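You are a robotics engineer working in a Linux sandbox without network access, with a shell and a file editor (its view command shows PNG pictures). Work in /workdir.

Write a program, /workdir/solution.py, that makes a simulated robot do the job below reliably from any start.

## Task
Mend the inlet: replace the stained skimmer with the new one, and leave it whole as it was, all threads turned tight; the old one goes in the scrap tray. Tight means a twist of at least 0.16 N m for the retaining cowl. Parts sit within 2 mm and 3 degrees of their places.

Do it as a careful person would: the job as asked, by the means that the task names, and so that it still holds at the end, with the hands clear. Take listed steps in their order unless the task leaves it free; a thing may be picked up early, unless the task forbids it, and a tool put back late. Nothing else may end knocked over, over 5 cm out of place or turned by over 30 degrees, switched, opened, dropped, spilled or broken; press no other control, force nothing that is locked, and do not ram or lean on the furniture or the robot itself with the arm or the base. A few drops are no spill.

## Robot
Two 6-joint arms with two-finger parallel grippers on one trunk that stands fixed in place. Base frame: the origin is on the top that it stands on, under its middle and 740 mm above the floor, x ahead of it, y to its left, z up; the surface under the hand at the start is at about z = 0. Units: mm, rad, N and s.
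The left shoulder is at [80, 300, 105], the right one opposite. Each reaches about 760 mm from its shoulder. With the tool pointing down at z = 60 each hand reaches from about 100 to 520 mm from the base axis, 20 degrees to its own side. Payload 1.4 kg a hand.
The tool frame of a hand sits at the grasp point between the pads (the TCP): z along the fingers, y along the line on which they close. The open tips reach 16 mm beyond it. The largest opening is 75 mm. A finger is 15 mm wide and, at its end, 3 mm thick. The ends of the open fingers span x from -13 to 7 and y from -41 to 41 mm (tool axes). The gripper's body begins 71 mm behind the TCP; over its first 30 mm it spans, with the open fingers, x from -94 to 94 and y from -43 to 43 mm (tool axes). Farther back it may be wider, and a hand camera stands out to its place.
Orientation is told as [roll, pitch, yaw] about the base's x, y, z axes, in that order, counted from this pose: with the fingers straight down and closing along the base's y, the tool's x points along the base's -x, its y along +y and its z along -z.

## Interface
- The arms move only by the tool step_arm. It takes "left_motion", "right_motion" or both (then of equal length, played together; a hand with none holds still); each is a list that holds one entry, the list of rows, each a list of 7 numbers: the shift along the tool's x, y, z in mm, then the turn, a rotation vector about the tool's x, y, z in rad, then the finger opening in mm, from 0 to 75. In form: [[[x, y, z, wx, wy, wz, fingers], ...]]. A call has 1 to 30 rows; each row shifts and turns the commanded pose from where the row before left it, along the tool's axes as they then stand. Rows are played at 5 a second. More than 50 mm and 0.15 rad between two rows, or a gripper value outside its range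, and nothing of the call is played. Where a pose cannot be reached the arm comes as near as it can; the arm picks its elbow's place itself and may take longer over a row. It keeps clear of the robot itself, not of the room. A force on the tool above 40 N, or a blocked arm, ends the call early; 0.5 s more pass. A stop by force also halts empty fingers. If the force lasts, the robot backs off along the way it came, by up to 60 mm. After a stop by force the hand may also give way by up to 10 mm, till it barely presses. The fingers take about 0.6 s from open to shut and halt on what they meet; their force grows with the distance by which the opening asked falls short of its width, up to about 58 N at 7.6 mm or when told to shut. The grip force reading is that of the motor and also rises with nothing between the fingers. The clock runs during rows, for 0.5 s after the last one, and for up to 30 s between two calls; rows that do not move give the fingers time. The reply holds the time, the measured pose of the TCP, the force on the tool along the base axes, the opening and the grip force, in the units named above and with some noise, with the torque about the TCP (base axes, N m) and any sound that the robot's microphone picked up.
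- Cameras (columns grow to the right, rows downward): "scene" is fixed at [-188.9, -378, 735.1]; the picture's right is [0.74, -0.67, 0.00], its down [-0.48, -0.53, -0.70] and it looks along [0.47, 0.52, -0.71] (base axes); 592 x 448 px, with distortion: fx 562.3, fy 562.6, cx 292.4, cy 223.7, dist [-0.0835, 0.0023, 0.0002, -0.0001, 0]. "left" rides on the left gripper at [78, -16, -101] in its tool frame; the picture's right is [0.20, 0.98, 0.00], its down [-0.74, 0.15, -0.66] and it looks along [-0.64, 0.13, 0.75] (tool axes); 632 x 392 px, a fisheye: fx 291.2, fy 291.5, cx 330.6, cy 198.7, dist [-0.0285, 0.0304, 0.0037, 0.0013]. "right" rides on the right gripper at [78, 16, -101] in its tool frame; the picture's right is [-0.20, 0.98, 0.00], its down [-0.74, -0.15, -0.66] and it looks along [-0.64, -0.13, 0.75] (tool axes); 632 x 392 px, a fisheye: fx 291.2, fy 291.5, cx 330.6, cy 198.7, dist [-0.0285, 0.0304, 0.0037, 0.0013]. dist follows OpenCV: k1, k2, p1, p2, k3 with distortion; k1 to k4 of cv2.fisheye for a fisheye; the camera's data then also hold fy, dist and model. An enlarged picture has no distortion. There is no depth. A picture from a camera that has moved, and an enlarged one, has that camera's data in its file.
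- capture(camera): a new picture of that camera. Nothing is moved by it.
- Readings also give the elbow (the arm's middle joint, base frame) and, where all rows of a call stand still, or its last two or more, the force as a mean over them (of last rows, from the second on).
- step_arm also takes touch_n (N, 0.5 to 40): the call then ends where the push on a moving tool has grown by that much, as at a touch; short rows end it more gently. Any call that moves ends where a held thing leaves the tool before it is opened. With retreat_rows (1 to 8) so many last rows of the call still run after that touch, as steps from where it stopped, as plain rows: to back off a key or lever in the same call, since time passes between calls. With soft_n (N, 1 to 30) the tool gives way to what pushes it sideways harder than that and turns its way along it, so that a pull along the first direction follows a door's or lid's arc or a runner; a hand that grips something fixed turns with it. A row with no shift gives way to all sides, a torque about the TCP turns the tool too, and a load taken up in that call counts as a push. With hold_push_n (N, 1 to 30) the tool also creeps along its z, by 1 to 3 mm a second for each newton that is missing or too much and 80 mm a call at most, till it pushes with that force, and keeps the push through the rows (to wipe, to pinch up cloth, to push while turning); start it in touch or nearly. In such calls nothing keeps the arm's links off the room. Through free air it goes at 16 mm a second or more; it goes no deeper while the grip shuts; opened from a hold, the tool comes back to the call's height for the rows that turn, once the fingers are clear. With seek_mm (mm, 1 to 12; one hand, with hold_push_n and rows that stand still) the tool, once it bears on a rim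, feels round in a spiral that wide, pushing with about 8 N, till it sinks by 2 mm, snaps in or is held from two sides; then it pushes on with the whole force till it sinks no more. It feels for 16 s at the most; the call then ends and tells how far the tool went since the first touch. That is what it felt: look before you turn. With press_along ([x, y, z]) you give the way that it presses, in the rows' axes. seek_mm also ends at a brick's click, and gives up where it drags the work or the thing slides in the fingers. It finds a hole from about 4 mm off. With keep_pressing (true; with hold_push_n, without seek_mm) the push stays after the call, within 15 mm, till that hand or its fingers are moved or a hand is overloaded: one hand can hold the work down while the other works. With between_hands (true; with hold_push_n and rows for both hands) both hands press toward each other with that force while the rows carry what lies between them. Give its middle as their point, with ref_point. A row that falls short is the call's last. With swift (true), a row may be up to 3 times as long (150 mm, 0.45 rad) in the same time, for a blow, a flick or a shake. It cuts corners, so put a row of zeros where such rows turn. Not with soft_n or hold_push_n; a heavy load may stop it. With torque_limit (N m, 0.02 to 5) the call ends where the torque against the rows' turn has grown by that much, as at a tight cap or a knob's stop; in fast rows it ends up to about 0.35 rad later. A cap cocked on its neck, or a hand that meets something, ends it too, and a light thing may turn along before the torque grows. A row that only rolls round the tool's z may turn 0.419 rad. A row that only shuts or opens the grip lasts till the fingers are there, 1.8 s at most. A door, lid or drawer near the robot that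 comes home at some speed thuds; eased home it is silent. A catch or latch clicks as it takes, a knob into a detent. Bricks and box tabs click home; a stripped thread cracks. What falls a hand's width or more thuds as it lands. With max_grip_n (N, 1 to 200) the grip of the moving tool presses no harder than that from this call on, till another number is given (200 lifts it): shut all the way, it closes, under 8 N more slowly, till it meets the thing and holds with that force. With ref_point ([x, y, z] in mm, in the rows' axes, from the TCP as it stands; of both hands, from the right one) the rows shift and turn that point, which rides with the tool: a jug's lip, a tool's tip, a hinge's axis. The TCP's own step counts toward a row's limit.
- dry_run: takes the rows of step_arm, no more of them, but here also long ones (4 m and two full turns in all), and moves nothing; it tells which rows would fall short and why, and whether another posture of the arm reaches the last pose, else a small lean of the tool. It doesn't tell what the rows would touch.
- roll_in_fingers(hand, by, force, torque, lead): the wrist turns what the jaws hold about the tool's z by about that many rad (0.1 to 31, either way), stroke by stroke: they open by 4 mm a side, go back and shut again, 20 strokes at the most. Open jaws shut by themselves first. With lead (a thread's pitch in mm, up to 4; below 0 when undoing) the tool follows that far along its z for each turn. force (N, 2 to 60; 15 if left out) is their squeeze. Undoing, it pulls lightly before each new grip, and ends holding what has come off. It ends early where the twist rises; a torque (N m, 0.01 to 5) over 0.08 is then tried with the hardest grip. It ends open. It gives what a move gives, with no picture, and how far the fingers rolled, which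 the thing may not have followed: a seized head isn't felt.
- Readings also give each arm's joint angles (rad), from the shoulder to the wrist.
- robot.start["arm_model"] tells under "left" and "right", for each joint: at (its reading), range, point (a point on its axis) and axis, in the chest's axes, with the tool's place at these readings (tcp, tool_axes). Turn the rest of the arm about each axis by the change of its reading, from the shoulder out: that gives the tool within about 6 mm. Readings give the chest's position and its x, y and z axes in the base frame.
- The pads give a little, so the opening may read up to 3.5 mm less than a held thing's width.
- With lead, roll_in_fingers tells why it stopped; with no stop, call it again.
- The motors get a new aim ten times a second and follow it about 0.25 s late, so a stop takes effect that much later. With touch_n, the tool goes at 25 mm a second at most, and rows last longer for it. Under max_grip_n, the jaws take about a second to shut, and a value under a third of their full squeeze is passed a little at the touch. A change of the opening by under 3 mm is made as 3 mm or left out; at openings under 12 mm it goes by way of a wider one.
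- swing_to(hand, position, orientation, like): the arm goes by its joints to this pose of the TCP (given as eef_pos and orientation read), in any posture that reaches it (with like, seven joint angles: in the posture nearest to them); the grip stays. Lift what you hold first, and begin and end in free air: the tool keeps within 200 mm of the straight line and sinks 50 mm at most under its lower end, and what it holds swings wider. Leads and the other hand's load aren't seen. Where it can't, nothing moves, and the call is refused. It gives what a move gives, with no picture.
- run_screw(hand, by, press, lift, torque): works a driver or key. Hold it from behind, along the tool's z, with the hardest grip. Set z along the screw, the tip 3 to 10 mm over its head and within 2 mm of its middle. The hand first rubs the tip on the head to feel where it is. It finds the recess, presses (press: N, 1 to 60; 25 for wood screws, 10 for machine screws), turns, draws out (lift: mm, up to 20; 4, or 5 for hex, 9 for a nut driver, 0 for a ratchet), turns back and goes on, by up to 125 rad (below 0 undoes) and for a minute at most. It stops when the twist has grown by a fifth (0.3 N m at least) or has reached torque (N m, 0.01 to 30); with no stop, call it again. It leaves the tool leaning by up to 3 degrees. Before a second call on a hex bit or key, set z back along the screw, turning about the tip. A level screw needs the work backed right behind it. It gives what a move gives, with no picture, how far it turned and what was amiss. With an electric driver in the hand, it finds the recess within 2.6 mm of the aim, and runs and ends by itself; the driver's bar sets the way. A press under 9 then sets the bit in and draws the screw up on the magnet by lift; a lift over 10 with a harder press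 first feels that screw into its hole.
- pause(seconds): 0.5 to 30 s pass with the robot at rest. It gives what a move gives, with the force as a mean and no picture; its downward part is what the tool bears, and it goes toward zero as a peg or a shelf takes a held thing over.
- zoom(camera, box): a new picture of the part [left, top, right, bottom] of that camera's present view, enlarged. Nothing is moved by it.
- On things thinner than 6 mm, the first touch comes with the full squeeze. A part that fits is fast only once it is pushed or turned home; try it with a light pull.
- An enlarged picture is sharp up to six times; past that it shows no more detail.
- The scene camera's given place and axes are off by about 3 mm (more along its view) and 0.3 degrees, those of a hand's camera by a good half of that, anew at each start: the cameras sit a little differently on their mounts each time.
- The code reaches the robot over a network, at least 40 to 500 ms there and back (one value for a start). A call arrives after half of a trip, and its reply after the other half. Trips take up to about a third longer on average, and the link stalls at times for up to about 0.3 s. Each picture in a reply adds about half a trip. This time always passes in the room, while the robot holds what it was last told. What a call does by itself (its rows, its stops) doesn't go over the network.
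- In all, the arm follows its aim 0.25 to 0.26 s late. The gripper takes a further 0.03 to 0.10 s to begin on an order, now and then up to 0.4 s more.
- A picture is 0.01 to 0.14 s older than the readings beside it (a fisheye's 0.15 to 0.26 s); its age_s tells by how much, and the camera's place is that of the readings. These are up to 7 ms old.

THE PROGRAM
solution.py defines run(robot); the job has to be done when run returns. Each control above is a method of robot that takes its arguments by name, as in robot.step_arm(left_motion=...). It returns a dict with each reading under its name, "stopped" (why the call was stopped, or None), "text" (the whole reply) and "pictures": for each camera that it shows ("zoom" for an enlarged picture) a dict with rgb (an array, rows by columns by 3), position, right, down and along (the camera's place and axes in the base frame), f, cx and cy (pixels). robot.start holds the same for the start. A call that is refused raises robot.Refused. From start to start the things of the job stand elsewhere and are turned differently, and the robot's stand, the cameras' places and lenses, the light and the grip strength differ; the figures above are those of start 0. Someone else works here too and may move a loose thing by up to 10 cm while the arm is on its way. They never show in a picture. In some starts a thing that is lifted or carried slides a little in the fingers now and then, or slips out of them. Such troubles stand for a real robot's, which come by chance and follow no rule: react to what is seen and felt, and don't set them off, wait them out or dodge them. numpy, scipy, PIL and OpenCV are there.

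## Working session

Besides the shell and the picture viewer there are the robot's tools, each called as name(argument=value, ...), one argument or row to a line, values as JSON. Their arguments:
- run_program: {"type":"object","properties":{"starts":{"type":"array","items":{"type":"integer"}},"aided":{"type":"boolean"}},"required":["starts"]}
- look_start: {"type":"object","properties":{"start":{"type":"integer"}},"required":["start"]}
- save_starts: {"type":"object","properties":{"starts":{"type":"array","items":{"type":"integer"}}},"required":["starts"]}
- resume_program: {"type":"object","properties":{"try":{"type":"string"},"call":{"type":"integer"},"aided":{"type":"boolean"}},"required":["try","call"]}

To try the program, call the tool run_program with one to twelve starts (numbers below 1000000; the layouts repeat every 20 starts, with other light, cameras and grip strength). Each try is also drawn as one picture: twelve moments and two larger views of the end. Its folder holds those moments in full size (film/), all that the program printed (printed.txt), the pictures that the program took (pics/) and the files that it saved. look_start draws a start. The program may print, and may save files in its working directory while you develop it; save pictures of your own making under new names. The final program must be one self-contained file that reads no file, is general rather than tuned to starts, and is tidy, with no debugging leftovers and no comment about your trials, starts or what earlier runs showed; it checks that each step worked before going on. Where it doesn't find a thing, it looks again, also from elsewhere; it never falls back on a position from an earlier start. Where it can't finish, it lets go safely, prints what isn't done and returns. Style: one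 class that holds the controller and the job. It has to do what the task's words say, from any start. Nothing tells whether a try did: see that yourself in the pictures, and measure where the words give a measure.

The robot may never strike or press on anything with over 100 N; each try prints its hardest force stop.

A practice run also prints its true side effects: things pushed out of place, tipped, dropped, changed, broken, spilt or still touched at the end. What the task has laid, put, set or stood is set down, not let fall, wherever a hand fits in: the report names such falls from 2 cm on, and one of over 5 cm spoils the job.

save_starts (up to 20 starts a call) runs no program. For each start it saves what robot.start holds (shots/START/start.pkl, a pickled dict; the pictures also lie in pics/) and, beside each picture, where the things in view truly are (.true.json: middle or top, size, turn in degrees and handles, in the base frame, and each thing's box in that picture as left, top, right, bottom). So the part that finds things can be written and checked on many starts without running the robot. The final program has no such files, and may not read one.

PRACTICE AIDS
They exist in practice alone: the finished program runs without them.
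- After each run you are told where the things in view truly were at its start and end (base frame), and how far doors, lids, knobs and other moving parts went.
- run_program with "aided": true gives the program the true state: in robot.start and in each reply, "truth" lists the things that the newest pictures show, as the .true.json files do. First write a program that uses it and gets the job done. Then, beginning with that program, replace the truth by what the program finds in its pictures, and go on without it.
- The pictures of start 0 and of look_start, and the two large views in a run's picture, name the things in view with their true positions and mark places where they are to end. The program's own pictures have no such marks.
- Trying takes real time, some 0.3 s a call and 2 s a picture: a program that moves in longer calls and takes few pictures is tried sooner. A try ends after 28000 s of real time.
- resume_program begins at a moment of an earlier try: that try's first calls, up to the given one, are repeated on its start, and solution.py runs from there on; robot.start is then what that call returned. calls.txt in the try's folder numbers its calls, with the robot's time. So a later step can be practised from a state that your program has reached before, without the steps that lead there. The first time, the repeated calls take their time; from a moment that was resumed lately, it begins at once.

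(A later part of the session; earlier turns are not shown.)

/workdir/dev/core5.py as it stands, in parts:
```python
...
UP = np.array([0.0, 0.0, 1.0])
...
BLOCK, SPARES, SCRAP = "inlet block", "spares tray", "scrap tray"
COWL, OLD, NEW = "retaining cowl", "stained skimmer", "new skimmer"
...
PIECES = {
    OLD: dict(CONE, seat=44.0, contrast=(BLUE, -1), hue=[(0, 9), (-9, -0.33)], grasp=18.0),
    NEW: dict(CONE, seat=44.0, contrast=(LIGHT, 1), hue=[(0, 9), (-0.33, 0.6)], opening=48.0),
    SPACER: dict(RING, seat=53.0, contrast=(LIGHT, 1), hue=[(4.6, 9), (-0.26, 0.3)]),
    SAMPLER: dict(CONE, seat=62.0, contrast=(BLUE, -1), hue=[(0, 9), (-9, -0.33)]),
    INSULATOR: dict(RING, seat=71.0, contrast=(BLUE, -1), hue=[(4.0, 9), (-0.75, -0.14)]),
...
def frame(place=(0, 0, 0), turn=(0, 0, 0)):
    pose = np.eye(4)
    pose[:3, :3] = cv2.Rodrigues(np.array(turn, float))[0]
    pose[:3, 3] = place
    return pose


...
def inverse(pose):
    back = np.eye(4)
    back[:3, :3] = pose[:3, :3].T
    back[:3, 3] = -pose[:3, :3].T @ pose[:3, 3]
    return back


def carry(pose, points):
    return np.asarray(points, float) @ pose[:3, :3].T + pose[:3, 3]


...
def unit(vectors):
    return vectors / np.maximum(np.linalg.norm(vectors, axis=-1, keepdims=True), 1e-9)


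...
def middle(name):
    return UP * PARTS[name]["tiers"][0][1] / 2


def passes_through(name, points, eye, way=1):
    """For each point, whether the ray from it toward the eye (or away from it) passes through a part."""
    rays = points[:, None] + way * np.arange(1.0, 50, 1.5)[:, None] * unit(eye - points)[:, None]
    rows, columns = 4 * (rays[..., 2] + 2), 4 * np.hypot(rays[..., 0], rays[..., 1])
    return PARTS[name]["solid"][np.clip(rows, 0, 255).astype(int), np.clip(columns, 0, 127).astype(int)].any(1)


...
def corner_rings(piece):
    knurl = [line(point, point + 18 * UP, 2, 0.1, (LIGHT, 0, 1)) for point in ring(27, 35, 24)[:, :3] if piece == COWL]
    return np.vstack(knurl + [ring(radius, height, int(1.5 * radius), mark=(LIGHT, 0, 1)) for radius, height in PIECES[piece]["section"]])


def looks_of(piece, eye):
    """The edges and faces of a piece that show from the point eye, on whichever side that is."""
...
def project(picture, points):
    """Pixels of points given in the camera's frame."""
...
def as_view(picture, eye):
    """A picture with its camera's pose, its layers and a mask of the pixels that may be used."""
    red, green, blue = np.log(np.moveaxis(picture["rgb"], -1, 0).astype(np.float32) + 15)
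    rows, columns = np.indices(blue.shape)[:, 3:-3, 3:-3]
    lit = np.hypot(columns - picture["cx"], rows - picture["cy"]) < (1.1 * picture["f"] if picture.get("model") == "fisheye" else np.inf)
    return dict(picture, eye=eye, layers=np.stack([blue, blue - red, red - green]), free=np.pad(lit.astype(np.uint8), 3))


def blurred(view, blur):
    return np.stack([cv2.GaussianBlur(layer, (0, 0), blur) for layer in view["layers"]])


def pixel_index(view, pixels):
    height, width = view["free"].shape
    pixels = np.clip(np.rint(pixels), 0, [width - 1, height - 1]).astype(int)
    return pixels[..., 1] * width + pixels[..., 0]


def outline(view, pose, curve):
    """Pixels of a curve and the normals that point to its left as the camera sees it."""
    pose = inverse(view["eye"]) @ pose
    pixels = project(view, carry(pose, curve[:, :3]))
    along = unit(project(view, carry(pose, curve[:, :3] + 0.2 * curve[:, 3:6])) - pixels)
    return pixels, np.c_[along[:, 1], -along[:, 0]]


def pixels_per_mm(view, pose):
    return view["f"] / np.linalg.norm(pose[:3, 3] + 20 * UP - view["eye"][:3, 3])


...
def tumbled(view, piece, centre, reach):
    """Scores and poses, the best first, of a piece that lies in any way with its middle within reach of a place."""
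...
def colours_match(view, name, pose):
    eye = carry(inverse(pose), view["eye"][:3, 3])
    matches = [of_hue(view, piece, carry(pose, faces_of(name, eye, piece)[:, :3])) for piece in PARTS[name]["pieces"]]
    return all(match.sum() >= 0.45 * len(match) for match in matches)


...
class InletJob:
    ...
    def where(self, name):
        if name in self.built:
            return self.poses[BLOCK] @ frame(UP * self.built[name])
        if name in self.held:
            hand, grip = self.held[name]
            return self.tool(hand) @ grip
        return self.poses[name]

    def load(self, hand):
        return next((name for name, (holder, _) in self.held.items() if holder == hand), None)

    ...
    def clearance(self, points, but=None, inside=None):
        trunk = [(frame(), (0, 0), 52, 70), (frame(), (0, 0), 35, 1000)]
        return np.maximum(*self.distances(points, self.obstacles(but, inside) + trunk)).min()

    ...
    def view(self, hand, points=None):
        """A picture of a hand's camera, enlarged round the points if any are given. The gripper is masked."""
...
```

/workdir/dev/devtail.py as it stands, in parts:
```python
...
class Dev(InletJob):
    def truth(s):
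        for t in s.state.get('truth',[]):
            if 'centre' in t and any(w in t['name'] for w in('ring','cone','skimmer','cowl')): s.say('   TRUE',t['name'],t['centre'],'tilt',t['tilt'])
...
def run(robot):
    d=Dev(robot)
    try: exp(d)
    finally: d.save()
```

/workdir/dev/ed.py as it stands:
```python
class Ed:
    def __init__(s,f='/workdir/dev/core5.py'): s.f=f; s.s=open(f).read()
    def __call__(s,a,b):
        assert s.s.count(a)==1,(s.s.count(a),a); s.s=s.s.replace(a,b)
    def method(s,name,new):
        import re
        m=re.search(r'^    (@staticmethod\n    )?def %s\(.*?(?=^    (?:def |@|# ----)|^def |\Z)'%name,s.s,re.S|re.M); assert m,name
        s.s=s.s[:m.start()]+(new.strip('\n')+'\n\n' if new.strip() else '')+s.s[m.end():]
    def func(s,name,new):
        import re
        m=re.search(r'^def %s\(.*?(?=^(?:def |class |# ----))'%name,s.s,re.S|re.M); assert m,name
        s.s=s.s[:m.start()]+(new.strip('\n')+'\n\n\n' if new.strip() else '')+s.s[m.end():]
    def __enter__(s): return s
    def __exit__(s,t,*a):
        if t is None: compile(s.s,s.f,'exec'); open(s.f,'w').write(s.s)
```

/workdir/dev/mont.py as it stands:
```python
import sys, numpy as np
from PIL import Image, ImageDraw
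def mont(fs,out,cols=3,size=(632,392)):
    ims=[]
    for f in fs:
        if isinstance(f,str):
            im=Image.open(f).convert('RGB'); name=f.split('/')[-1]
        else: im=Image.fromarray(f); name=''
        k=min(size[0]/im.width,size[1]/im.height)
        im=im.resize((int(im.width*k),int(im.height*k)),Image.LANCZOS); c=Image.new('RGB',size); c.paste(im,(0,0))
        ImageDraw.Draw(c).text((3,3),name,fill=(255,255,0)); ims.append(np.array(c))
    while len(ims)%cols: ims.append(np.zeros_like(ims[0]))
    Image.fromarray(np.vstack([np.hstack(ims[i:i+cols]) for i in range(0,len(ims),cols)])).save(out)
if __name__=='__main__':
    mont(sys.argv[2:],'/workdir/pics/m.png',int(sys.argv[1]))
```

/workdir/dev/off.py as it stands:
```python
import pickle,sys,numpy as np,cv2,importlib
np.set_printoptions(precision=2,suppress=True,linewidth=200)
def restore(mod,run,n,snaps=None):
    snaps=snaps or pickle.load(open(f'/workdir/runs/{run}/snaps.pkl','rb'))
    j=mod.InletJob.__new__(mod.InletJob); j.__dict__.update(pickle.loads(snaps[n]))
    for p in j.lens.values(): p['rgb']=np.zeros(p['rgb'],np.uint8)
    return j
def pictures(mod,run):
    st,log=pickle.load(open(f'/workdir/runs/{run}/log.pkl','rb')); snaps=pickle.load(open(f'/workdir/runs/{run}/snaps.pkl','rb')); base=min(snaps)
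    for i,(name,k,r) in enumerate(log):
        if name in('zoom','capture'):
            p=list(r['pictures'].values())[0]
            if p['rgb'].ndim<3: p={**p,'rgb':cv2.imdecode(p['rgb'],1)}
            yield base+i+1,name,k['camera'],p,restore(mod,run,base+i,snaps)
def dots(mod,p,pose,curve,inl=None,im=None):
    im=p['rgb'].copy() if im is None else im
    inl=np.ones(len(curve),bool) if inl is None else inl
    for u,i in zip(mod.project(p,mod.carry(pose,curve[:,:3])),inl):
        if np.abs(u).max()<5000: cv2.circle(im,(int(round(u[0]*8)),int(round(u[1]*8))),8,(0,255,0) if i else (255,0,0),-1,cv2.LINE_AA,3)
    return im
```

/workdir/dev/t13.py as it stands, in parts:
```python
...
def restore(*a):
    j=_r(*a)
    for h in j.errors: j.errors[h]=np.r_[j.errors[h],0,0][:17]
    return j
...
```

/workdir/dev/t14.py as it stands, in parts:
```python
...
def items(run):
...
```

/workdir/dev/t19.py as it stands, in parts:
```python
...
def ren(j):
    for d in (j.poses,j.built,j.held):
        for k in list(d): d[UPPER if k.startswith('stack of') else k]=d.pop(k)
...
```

```bash
cd /workdir/runs/023_start46; ls pics | wc -l; ls | head -20; grep -h "scan new\|scan stack" ../019_*/dev.txt ../020_start[2345][0-9]/dev.txt | grep -v FAIL | awk '{print $4,$5,$6,$7,$8,$9}' | cut -c1-40 | sort | uniq -c | sort -k3 | head -40; cd /workdir/dev; python3 - <<'EOF'
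import mont
from off import *; import core5 as M
fs=[]
for n,kind,cam,p,j in pictures(M,'023_start46'):
    if n in (229,236,283,323,332,266,718,830,779):
        f='/tmp/q%d.jpg'%n; cv2.imwrite(f,p['rgb'][...,::-1]); fs.append(f)
    if n>835: break
fs.insert(2,'/workdir/runs/023_start46/s0236.jpg')
mont.mont(fs,'/workdir/pics/m.png',4,(470,400))
EOF
```

```text
2064
calls.txt
dev.txt
film
film.png
log.pkl
pics
printed.txt
s0228.jpg
s0230.jpg
s0231.jpg
s0232.jpg
s0233.jpg
s0234.jpg
s0236.jpg
s0237.jpg
s0238.jpg
s0239.jpg
s0240.jpg
s0242.jpg
s0243.jpg
      2 stack of rings and cones 0.21
      4 stack of rings and cones 0.22
      6 stack of rings and cones 0.23
      2 stack of rings and cones 0.24
      5 stack of rings and cones 0.25
      7 stack of rings and cones 0.26
     13 stack of rings and cones 0.27
      7 stack of rings and cones 0.28
      2 stack of rings and cones 0.30
      1 stack of rings and cones 0.31
      1 stack of rings and cones 0.32
      1 stack of rings and cones 0.35
      1 new skimmer 0.49 [[277.0, 161.0, 4.0],
      1 new skimmer 0.52 [[355.0, 186.0, 0.0],
      1 new skimmer 0.53 [[251.0, 166.0, 4.0],
      1 new skimmer 0.54 [[333.0, 179.0, 4.0],
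      1 new skimmer 0.55 [[275.0, 225.0, 4.0],
      1 new skimmer 0.56 [[219.0, 297.0, 4.0],
      1 new skimmer 0.56 [[275.0, 163.0, 4.0],
      1 new skimmer 0.57 [[261.0, 163.0, 4.0],
      1 new skimmer 0.57 [[263.0, 172.0, 4.0],
      1 new skimmer 0.58 [[244.0, 196.0, 4.0],
      1 new skimmer 0.58 [[276.0, 232.0, 4.0],
      1 new skimmer 0.59 [[231.0, 122.0, 4.0],
      1 new skimmer 0.60 [[303.0, 252.0, 4.0],
      1 new skimmer 0.61 [[261.0, 190.0, 4.0],
      1 new skimmer 0.63 [[268.0, 149.0, 4.0],
      1 new skimmer 0.63 [[270.0, 148.0, 4.0],
      1 new skimmer 0.65 [[232.0, 120.0, 4.0],
      1 new skimmer 0.66 [[248.0, 144.0, 4.0],
      1 new skimmer 0.66 [[251.0, 172.0, 4.0],
      1 new skimmer 0.66 [[274.0, 261.0, 4.0],
      1 new skimmer 0.67 [[245.0, 171.0, 4.0],
      1 new skimmer 0.70 [[260.0, 151.0, 4.0],
      1 new skimmer 0.70 [[280.0, 158.0, 4.0],
      1 new skimmer 0.72 [[220.0, 176.0, 4.0],
      1 new skimmer 0.77 [[240.0, 147.0, 4.0],
```

View /workdir/pics/m.png

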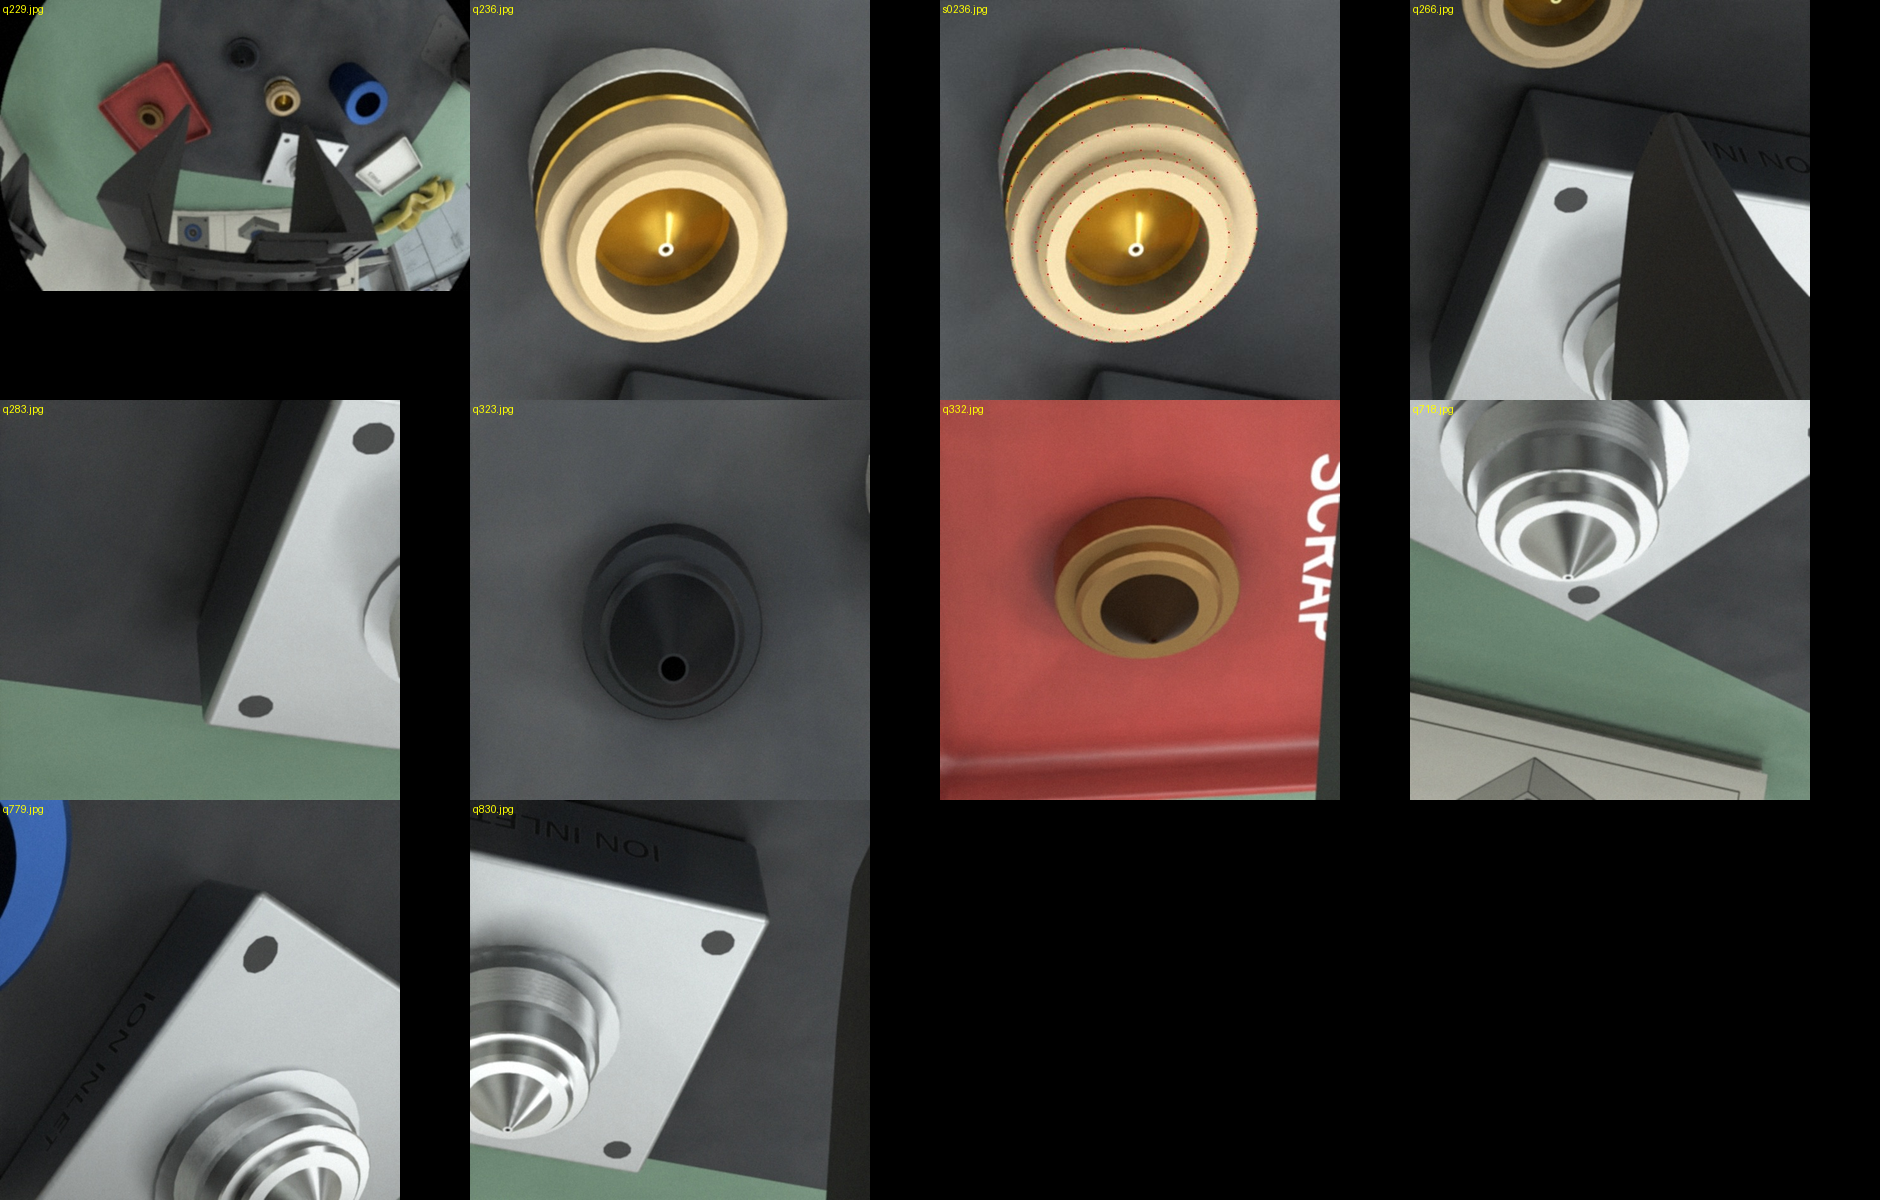

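```bash
cd /workdir/dev; cat > bench.py <<'EOF'
# collects views with the truth that held at the time
import sys,pickle,zlib; from off import *; import core5 as M; from core5 import *
from t19 import ren
TN={'white spacer ring':SPACER,'sampling cone':SAMPLER,'beige insulator ring':INSULATOR,'gas cone':GAS,'retaining cowl':COWL,'new skimmer':NEW,'stained skimmer':OLD}
def views(run,kinds=('zoom','capture'),only=None):
    st,log=pickle.load(open(f'/workdir/runs/{run}/log.pkl','rb')); snaps=pickle.load(open(f'/workdir/runs/{run}/snaps.pkl','rb')); base=min(snaps); truth={}
    for i,(kind,k,r) in enumerate(log):
        n=base+i+1
        for t in r.get('truth',[]):
            if t['name'] in TN and 'centre' in t: truth[TN[t['name']]]=t
        if kind in kinds and k['camera']!='scene' and (only is None or only(n)):
            p=list(r['pictures'].values())[0]; p={**p,'rgb':cv2.imdecode(p['rgb'],1)}; cam=k['camera']
            j=restore(M,run,base+i,snaps); ren(j); j.__dict__.setdefault('astray',{})
            j.call=lambda name,p=p,cam=cam,**k:{'pictures':{'zoom':p,cam:p}}
            off=j.poses[BLOCK][:3,3]*[1,1,0]-[*np.round((j.poses[BLOCK][:2,3]+10)/50)*50-10,0]
            yield n,kind,cam,j,j.view(cam),{k:dict(t,centre=np.array(t['centre'])+off) for k,t in truth.items()}
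EOF
cat > t23.py <<'EOF'
from bench import *
import cProfile,pstats,time
for n,kind,cam,j,v,T in views('023_start46',only=lambda n:n==323): break
print(T[GAS]); 
cProfile.run('r=tumbled(v,GAS,np.array([166,-26,7.]),12.)','/tmp/prof'); pstats.Stats('/tmp/prof').sort_stats('cumtime').print_stats(14)
EOF
OMP_NUM_THREADS=1 python3 t23.py | cut -c1-160
```

```text
{'name': 'gas cone', 'centre': array([166.37, -26.41,  15.  ]), 'size': [38.0, 38.0, 29.0], 'yaw': -89.0, 'tilt': 0, 'foot_top_z': [0.0, 29.0]}
Sun Dec 27 02:34:15 2026    /tmp/prof

         523307 function calls (521799 primitive calls) in 9.103 seconds

   Ordered by: cumulative time
   List reduced from 165 to 14 due to restriction <14>

   ncalls  tottime  percall  cumtime  percall filename:lineno(function)
        1    0.000    0.000    9.103    9.103 {built-in method builtins.exec}
        1    0.000    0.000    9.103    9.103 <string>:1(<module>)
        1    0.001    0.001    9.103    9.103 /workdir/dev/core5.py:416(tumbled)
       31    0.009    0.000    9.085    0.293 /workdir/dev/core5.py:399(sweep_turned)
       31    3.340    0.108    9.039    0.292 /workdir/dev/core5.py:328(sweep)
2708/1208    0.011    0.000    3.069    0.003 {built-in method builtins.sorted}
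       11    0.000    0.000    3.063    0.278 /workdir/dev/core5.py:424(<genexpr>)
       10    0.002    0.000    3.063    0.306 /workdir/dev/core5.py:407(polish)
      830    0.013    0.000    2.209    0.003 /workdir/dev/core5.py:404(<lambda>)
      830    0.274    0.000    2.163    0.003 /workdir/dev/core5.py:238(looks_of)
     2490    1.039    0.000    1.431    0.001 /workdir/dev/core5.py:274(project)
      830    0.300    0.000    0.961    0.001 /workdir/dev/core5.py:303(pixel_index)
     1660    0.558    0.000    0.761    0.000 /workdir/dev/core5.py:205(passes_through)
```

```bash
cd /workdir/dev; cat > /tmp/ed3.py <<'EOF'
import sys; sys.path.insert(0,'/workdir/dev')
from ed import Ed
with Ed() as rep:
    rep('''def looks_of(piece, eye):
    """The edges and faces of a piece that show from the point eye, on whichever side that is."""
    section, curves = PIECES[piece]["section"], [corner_rings(piece)]
''','''def looks_of(piece, eye):
    """The edges and faces of a piece that show from the point eye, on whichever side that is."""
    way, turn = eye - middle(piece), frame(turn=UP * np.arctan2(eye[1], eye[0]))
    curve = looks_from(piece, round(np.arccos(unit(way)[2]) * 32) / 32, 40 * round(np.linalg.norm(way) / 40) + 1)
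    return np.c_[carry(turn, curve[:, :3]), carry(turn, curve[:, 3:6]), curve[:, 6:]]


@cache
def looks_from(piece, angle, distance):
    eye = middle(piece) + distance * np.array([np.sin(angle), 0, np.cos(angle)])
    section, curves = PIECES[piece]["section"], [corner_rings(piece)]
''')
    rep('''/ (np.hypot(*eye[:2]) + 1e-9)''','''/ (eye[0] + 1e-9)''')
    rep('''UP * (np.arctan2(eye[1], eye[0]) + side * np.arccos(cosine))''','''UP * side * np.arccos(cosine)''')
EOF
python3 /tmp/ed3.py
cat > t24.py <<'EOF'
# hypotheses on true and false zooms -> /tmp/hyp.pkl
from bench import *
import re,time
from multiprocessing import Pool
def items():
    out=[]
    for run in ('021_start40','022_start40'):
        zo={int(l.split()[0][1:]):TN[l.split('zoom on ')[1].strip()] for l in open(f'/workdir/runs/{run}/dev.txt') if 'zoom on' in l}
        for n,kind,cam,j,v,T in views(run,only=lambda n:n in zo):
            c=T[zo[n]]['centre']
            if v['free'].ravel()[pixel_index(v,project(v,carry(inverse(v['eye']),c)))]: out.append((run,n,zo[n],c+[2,-2,2]))
    run='023_start46'
    for l in open(f'/workdir/runs/{run}/dev.txt'):
        m=re.match(r'#(\d+) t\d+ +suspects (.*?) (\[.*)',l)
        if m and int(m[1])<480:
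            for i,p in enumerate(eval(m[3])):
                if not(m[2]==GAS and i>1): out.append((run,int(m[1])+1+i,m[2],np.array(p)))
    return out
def job(a):
    run,L=a; res=[]; D={n:(p,c) for _,n,p,c in L}
    for n,kind,cam,j,v,T in views(run,only=lambda n:n in D):
        piece,c=D[n]; t0=time.time(); res.append((run,n,piece,c,tumbled(v,piece,c,12.),time.time()-t0))
    return res
if __name__=='__main__':
    I=items(); jobs=[(r,[i for i in I if i[0]==r][k::2]) for r in sorted({i[0] for i in I}) for k in (0,1)]
    res=sum(Pool(2).map(job,jobs,1),[]); pickle.dump(res,open('/tmp/hyp.pkl','wb')); print(len(res),np.mean([r[-1] for r in res]))
EOF
time OMP_NUM_THREADS=1 python3 t24.py
```

```text
Still running in the background as job /tmp/bash_jobs.1000/829ef5752441 (pid 5973).
```

```bash
J=/tmp/bash_jobs.1000/829ef5752441; cat $J/rc $J/stdout $J/stderr; ps aux | grep python | head; uptime; free -m
```

```text
0
108 10.76107308378926

real	9m56.971s
user	18m12.199s
sys	0m12.648s
agent     6187  0.0  0.0   4320  2684 ?        S    03:31   0:00 grep python
 03:31:39 up  8:22,  0 users,  load average: 0.00, 0.01, 0.05
               total        used        free      shared  buff/cache   available
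Mem:            3984         295        3759          13         106        3688
Swap:              0           0           0
```

```bash
cd /workdir/dev; cat > t25.py <<'EOF'
from bench import *
res=pickle.load(open('/tmp/hyp.pkl','rb')); store=[]
for run in sorted({r[0] for r in res}):
    D={r[1]:r for r in res if r[0]==run}
    for n,kind,cam,j,v,T in views(run,only=lambda n:n in D):
        del j.call; store.append((run,n,D[n][2],D[n][3],D[n][4],{k:x for k,x in v.items() if k!='layers'},j.__dict__,T))
pickle.dump(store,open('/workdir/dev/store.pkl','wb'))
EOF
OMP_NUM_THREADS=1 timeout 500 python3 t25.py; ls -la store.pkl
cat > t26.py <<'EOF'
from bench import *
def load():
    for run,n,piece,c,hyp,v,jd,T in pickle.load(open('/workdir/dev/store.pkl','rb')):
        v=dict(as_view(v,v['eye']),free=v['free']); j=InletJob.__new__(InletJob); j.__dict__.update(jd)
        yield run,n,piece,c,hyp,v,j,T
def good(run,piece,pose,T):
    t=T.get(piece)
    if t is None: return False
    tl=np.degrees(np.arccos(np.clip(pose[2,2],-1,1))); d=carry(pose,UP*PIECES[piece]['tiers'][-1][1]/2)-t['centre']
    tt=57 if run[:3]=='022' and piece==SPACER and t['centre'][2]>12 else t['tilt']
    return abs(tl-tt)<10 and np.linalg.norm(d)<9
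def parts(v,piece,pose):
    cur=looks_of(piece,carry(inverse(pose),v['eye'][:3,3])); px,nr=outline(v,pose,cur)
    blur=max(.8,.27*pixels_per_mm(v,pose)); dn,rt=np.gradient(blurred(v,blur),axis=(1,2))*(v['free']*blur/.07)
    i=pixel_index(v,px)+cur[:,6].astype(int)*v['free'].size; s=rt.ravel()[i]*nr[:,0]+dn.ravel()[i]*nr[:,1]; s=np.tanh(np.where(cur[:,7]==0,abs(s),s*cur[:,7]))
    e=cur[:,8]>0; a=np.arctan2(nr[:,1],nr[:,0])
    w=[np.cos(a[e]-b)**6 for b in np.arange(8)*np.pi/8]; byd=min((s[e]@x)/x.sum() for x in w)
    eye=carry(inverse(pose),v['eye'][:3,3]); rim=e&~passes_through(piece,cur[:,:3],eye,-1)&(np.hypot(cur[:,0],cur[:,1])>.6*PIECES[piece]['tiers'][0][0])
    c=px[e].mean(0); b=np.arctan2(*(px-c).T[::-1]); sec=sorted((s[e]@x)/(x.sum()+1e-6) for x in [np.maximum(0,np.cos(b[e]-k*np.pi/3))**6 for k in range(6)])
    return byd,sec[0],sec[1],s[~e].mean()
if __name__=='__main__':
  for run,n,piece,c,hyp,v,j,T in load():
    rows=[(good(run,piece,p,T),s,np.degrees(np.arccos(p[2,2])),*parts(v,piece,p),j.clearance(carry(p,corner_rings(piece)[:,:3]),piece),colours_match(v,piece,p)) for s,p in hyp[:6]]
    g=[r for r in rows if r[0]]; b=[r for r in rows if not r[0] and r[-1]]
    f=lambda r:'%.2f t%3.0f dir %.2f sec %.2f %.2f face %.2f clr %3.0f col %d'%r[1:]
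    b.sort(key=lambda r:-r[1]-r[3])
    if g or (b and b[0][1]>.33): print(run[:3],n,piece[:4],'G',f(g[0]) if g else ' '*57,'| B',f(b[0]) if b else '')
EOF
OMP_NUM_THREADS=1 timeout 500 python3 t26.py
```

```text
-rw-r--r-- 1 agent agent 421303362 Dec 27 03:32 store.pkl
021 220 spac G                                                           | B 0.48 t 36 dir 0.33 sec 0.17 0.28 face 0.06 clr   7 col 1
021 222 insu G 0.61 t  0 dir 0.59 sec 0.64 0.65 face 0.12 clr  22 col 1 | B 0.31 t178 dir 0.51 sec 0.49 0.49 face 0.25 clr  21 col 1
021 223 gas  G 0.46 t128 dir 0.62 sec 0.52 0.67 face 0.23 clr -10 col 1 | B 0.42 t141 dir 0.58 sec 0.53 0.53 face 0.21 clr -11 col 1
021 226 spac G 0.55 t142 dir 0.66 sec 0.60 0.61 face 0.13 clr   6 col 1 | B 0.47 t 44 dir 0.50 sec 0.42 0.44 face 0.08 clr   6 col 1
021 227 samp G 0.25 t140 dir 0.32 sec 0.15 0.21 face 0.14 clr   8 col 0 | B 
021 228 insu G 0.67 t  0 dir 0.75 sec 0.63 0.76 face 0.13 clr  22 col 1 | B 0.33 t180 dir 0.55 sec 0.54 0.56 face 0.29 clr  22 col 1
021 229 gas  G 0.52 t128 dir 0.58 sec 0.63 0.70 face 0.24 clr -10 col 1 | B 0.40 t 52 dir 0.26 sec 0.09 0.30 face 0.17 clr -13 col 1
021 232 spac G                                                           | B 0.33 t 66 dir 0.39 sec 0.20 0.30 face 0.12 clr   7 col 1
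021 235 gas  G 0.36 t127 dir 0.40 sec 0.00 0.19 face 0.15 clr -10 col 1 | B 0.25 t 46 dir 0.32 sec 0.00 0.05 face 0.12 clr  -8 col 1
022 216 samp G 0.32 t140 dir 0.30 sec 0.16 0.22 face 0.17 clr  18 col 1 | B 0.31 t156 dir 0.36 sec 0.08 0.10 face 0.16 clr  18 col 1
022 222 samp G 0.50 t148 dir 0.78 sec 0.69 0.82 face 0.33 clr  20 col 1 | B 0.31 t 37 dir 0.57 sec 0.40 0.58 face 0.32 clr  18 col 1
022 223 insu G 0.65 t179 dir 0.76 sec 0.72 0.77 face 0.14 clr  42 col 1 | B 0.38 t  1 dir 0.54 sec 0.53 0.57 face 0.19 clr  41 col 1
022 224 gas  G 0.28 t129 dir 0.25 sec 0.25 0.41 face 0.17 clr -16 col 1 | B 0.37 t 65 dir 0.29 sec 0.23 0.51 face 0.17 clr  -8 col 1
022 227 spac G                                                           | B 0.37 t123 dir 0.45 sec 0.36 0.42 face 0.15 clr  -1 col 1
022 228 samp G 0.63 t148 dir 0.81 sec 0.78 0.84 face 0.24 clr  18 col 1 | B 0.35 t 35 dir 0.60 sec 0.57 0.61 face 0.34 clr  19 col 1
022 229 insu G 0.66 t179 dir 0.76 sec 0.76 0.77 face 0.15 clr  44 col 1 | B 0.34 t  1 dir 0.50 sec 0.46 0.52 face 0.21 clr  44 col 1
022 230 gas  G 0.34 t126 dir 0.41 sec 0.10 0.19 face 0.11 clr  -7 col 1 | B 0.22 t 90 dir 0.22 sec 0.08 0.19 face 0.15 clr  -3 col 1
022 233 spac G 0.38 t 62 dir 0.42 sec 0.30 0.48 face 0.08 clr  -0 col 1 | B 0.36 t119 dir 0.33 sec 0.11 0.31 face 0.05 clr  -0 col 1
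022 234 samp G 0.24 t140 dir 0.33 sec 0.00 0.01 face 0.18 clr  16 col 1 | B 0.27 t 41 dir 0.27 sec 0.00 0.03 face 0.11 clr  17 col 1
022 255 reta G 0.50 t 91 dir 0.55 sec 0.21 0.57 face 0.13 clr  30 col 1 | B 0.36 t103 dir 0.32 sec 0.21 0.34 face 0.12 clr  25 col 1
022 258 reta G 0.50 t 93 dir 0.49 sec 0.13 0.49 face 0.06 clr  33 col 1 | B 0.40 t101 dir 0.36 sec 0.16 0.39 face 0.07 clr  28 col 1
022 261 reta G 0.63 t 90 dir 0.71 sec 0.70 0.77 face 0.18 clr  31 col 1 | B 0.47 t 78 dir 0.46 sec 0.16 0.47 face 0.12 clr  32 col 1
023 269 spac G                                                           | B 0.44 t109 dir 0.34 sec 0.03 0.09 face 0.03 clr  -5 col 1
023 273 samp G                                                           | B 0.45 t  3 dir 0.41 sec 0.26 0.27 face 0.12 clr -11 col 1
023 278 insu G                                                           | B 0.38 t 56 dir 0.32 sec 0.10 0.21 face 0.10 clr  -7 col 1
023 284 gas  G 0.59 t  3 dir 0.77 sec 0.69 0.75 face 0.22 clr  52 col 1 | B 0.32 t166 dir 0.51 sec 0.48 0.57 face 0.30 clr  52 col 1
023 335 spac G                                                           | B 0.38 t 91 dir 0.10 sec 0.02 0.22 face 0.04 clr  -2 col 1
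023 337 spac G                                                           | B 0.44 t 88 dir 0.34 sec 0.03 0.03 face 0.02 clr -13 col 1
023 338 spac G                                                           | B 0.41 t  2 dir 0.47 sec 0.41 0.46 face 0.17 clr  -9 col 1
023 358 spac G                                                           | B 0.38 t 61 dir 0.40 sec 0.16 0.19 face 0.09 clr   0 col 1
023 361 spac G                                                           | B 0.34 t111 dir 0.45 sec 0.13 0.33 face 0.14 clr -15 col 1
023 362 spac G                                                           | B 0.33 t 52 dir 0.49 sec 0.28 0.44 face 0.19 clr -13 col 1
023 382 spac G                                                           | B 0.44 t 98 dir 0.36 sec 0.04 0.13 face 0.03 clr -11 col 1
023 383 spac G                                                           | B 0.42 t115 dir 0.39 sec 0.02 0.16 face 0.03 clr  -9 col 1
023 405 spac G                                                           | B 0.33 t123 dir 0.35 sec 0.04 0.19 face 0.04 clr  -5 col 1
023 406 spac G                                                           | B 0.33 t118 dir 0.33 sec 0.02 0.15 face 0.02 clr  -5 col 1
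023 407 spac G                                                           | B 0.42 t126 dir 0.52 sec 0.41 0.42 face 0.15 clr -15 col 1
023 408 spac G                                                           | B 0.40 t 24 dir 0.51 sec 0.33 0.37 face 0.16 clr -14 col 1
023 430 spac G                                                           | B 0.34 t 89 dir 0.31 sec 0.15 0.22 face 0.10 clr  -9 col 1
023 431 spac G                                                           | B 0.35 t 44 dir 0.13 sec 0.29 0.34 face 0.10 clr -40 col 1
023 455 spac G                                                           | B 0.46 t 59 dir 0.39 sec 0.07 0.11 face 0.04 clr  -9 col 1
023 457 spac G                                                           | B 0.35 t115 dir 0.35 sec 0.02 0.11 face 0.04 clr -11 col 1
023 459 spac G                                                           | B 0.38 t115 dir 0.03 sec 0.01 0.03 face 0.06 clr -23 col 1
023 460 spac G                                                           | B 0.38 t132 dir 0.42 sec 0.18 0.32 face 0.12 clr -16 col 1
```

```bash
cd /workdir; ls; ls dev | head -100; wc -l dev/core4.py dev/core5.py
```

```text
dev
pics
runs
shots
solution.py
start0
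base0.py
bench.py
build.py
cal1.py
cal2.py
cal3.py
cal4.py
cal5.py
cal_004_start0.pkl
cal_004_start0b.pkl
cal_004_start4.pkl
cal_004_start4b.pkl
core1.py
core2.py
core3.py
core3_b018.py
core4.py
core5.py
core5_a.py
devtail.py
e1.py
e2.py
e3.py
e4.py
e5.py
e6.py
e7.py
e8.py
e9.py
e_drop.py
ed.py
fing.py
fits.py
full.py
geo1.py
geo2.py
geo3.py
geo4.py
kin.py
last.sh
lay.py
mont.py
off.py
p1.py
p2.py
p3.py
p4.py
scan.py
seg.sh
slides.py
store.pkl
t1.py
t10.py
t11.py
t12.py
t13.py
t14.py
t15.py
t16.py
t17.py
t18.py
t19.py
t2.py
t20.py
t21.py
t22.py
t23.py
t24.py
t25.py
t26.py
t3.py
t4.py
t5.py
t6.py
t7.py
t8.py
t9.py
txt.py
vis0.py
  1214 dev/core4.py
  1572 dev/core5.py
  2786 total
```

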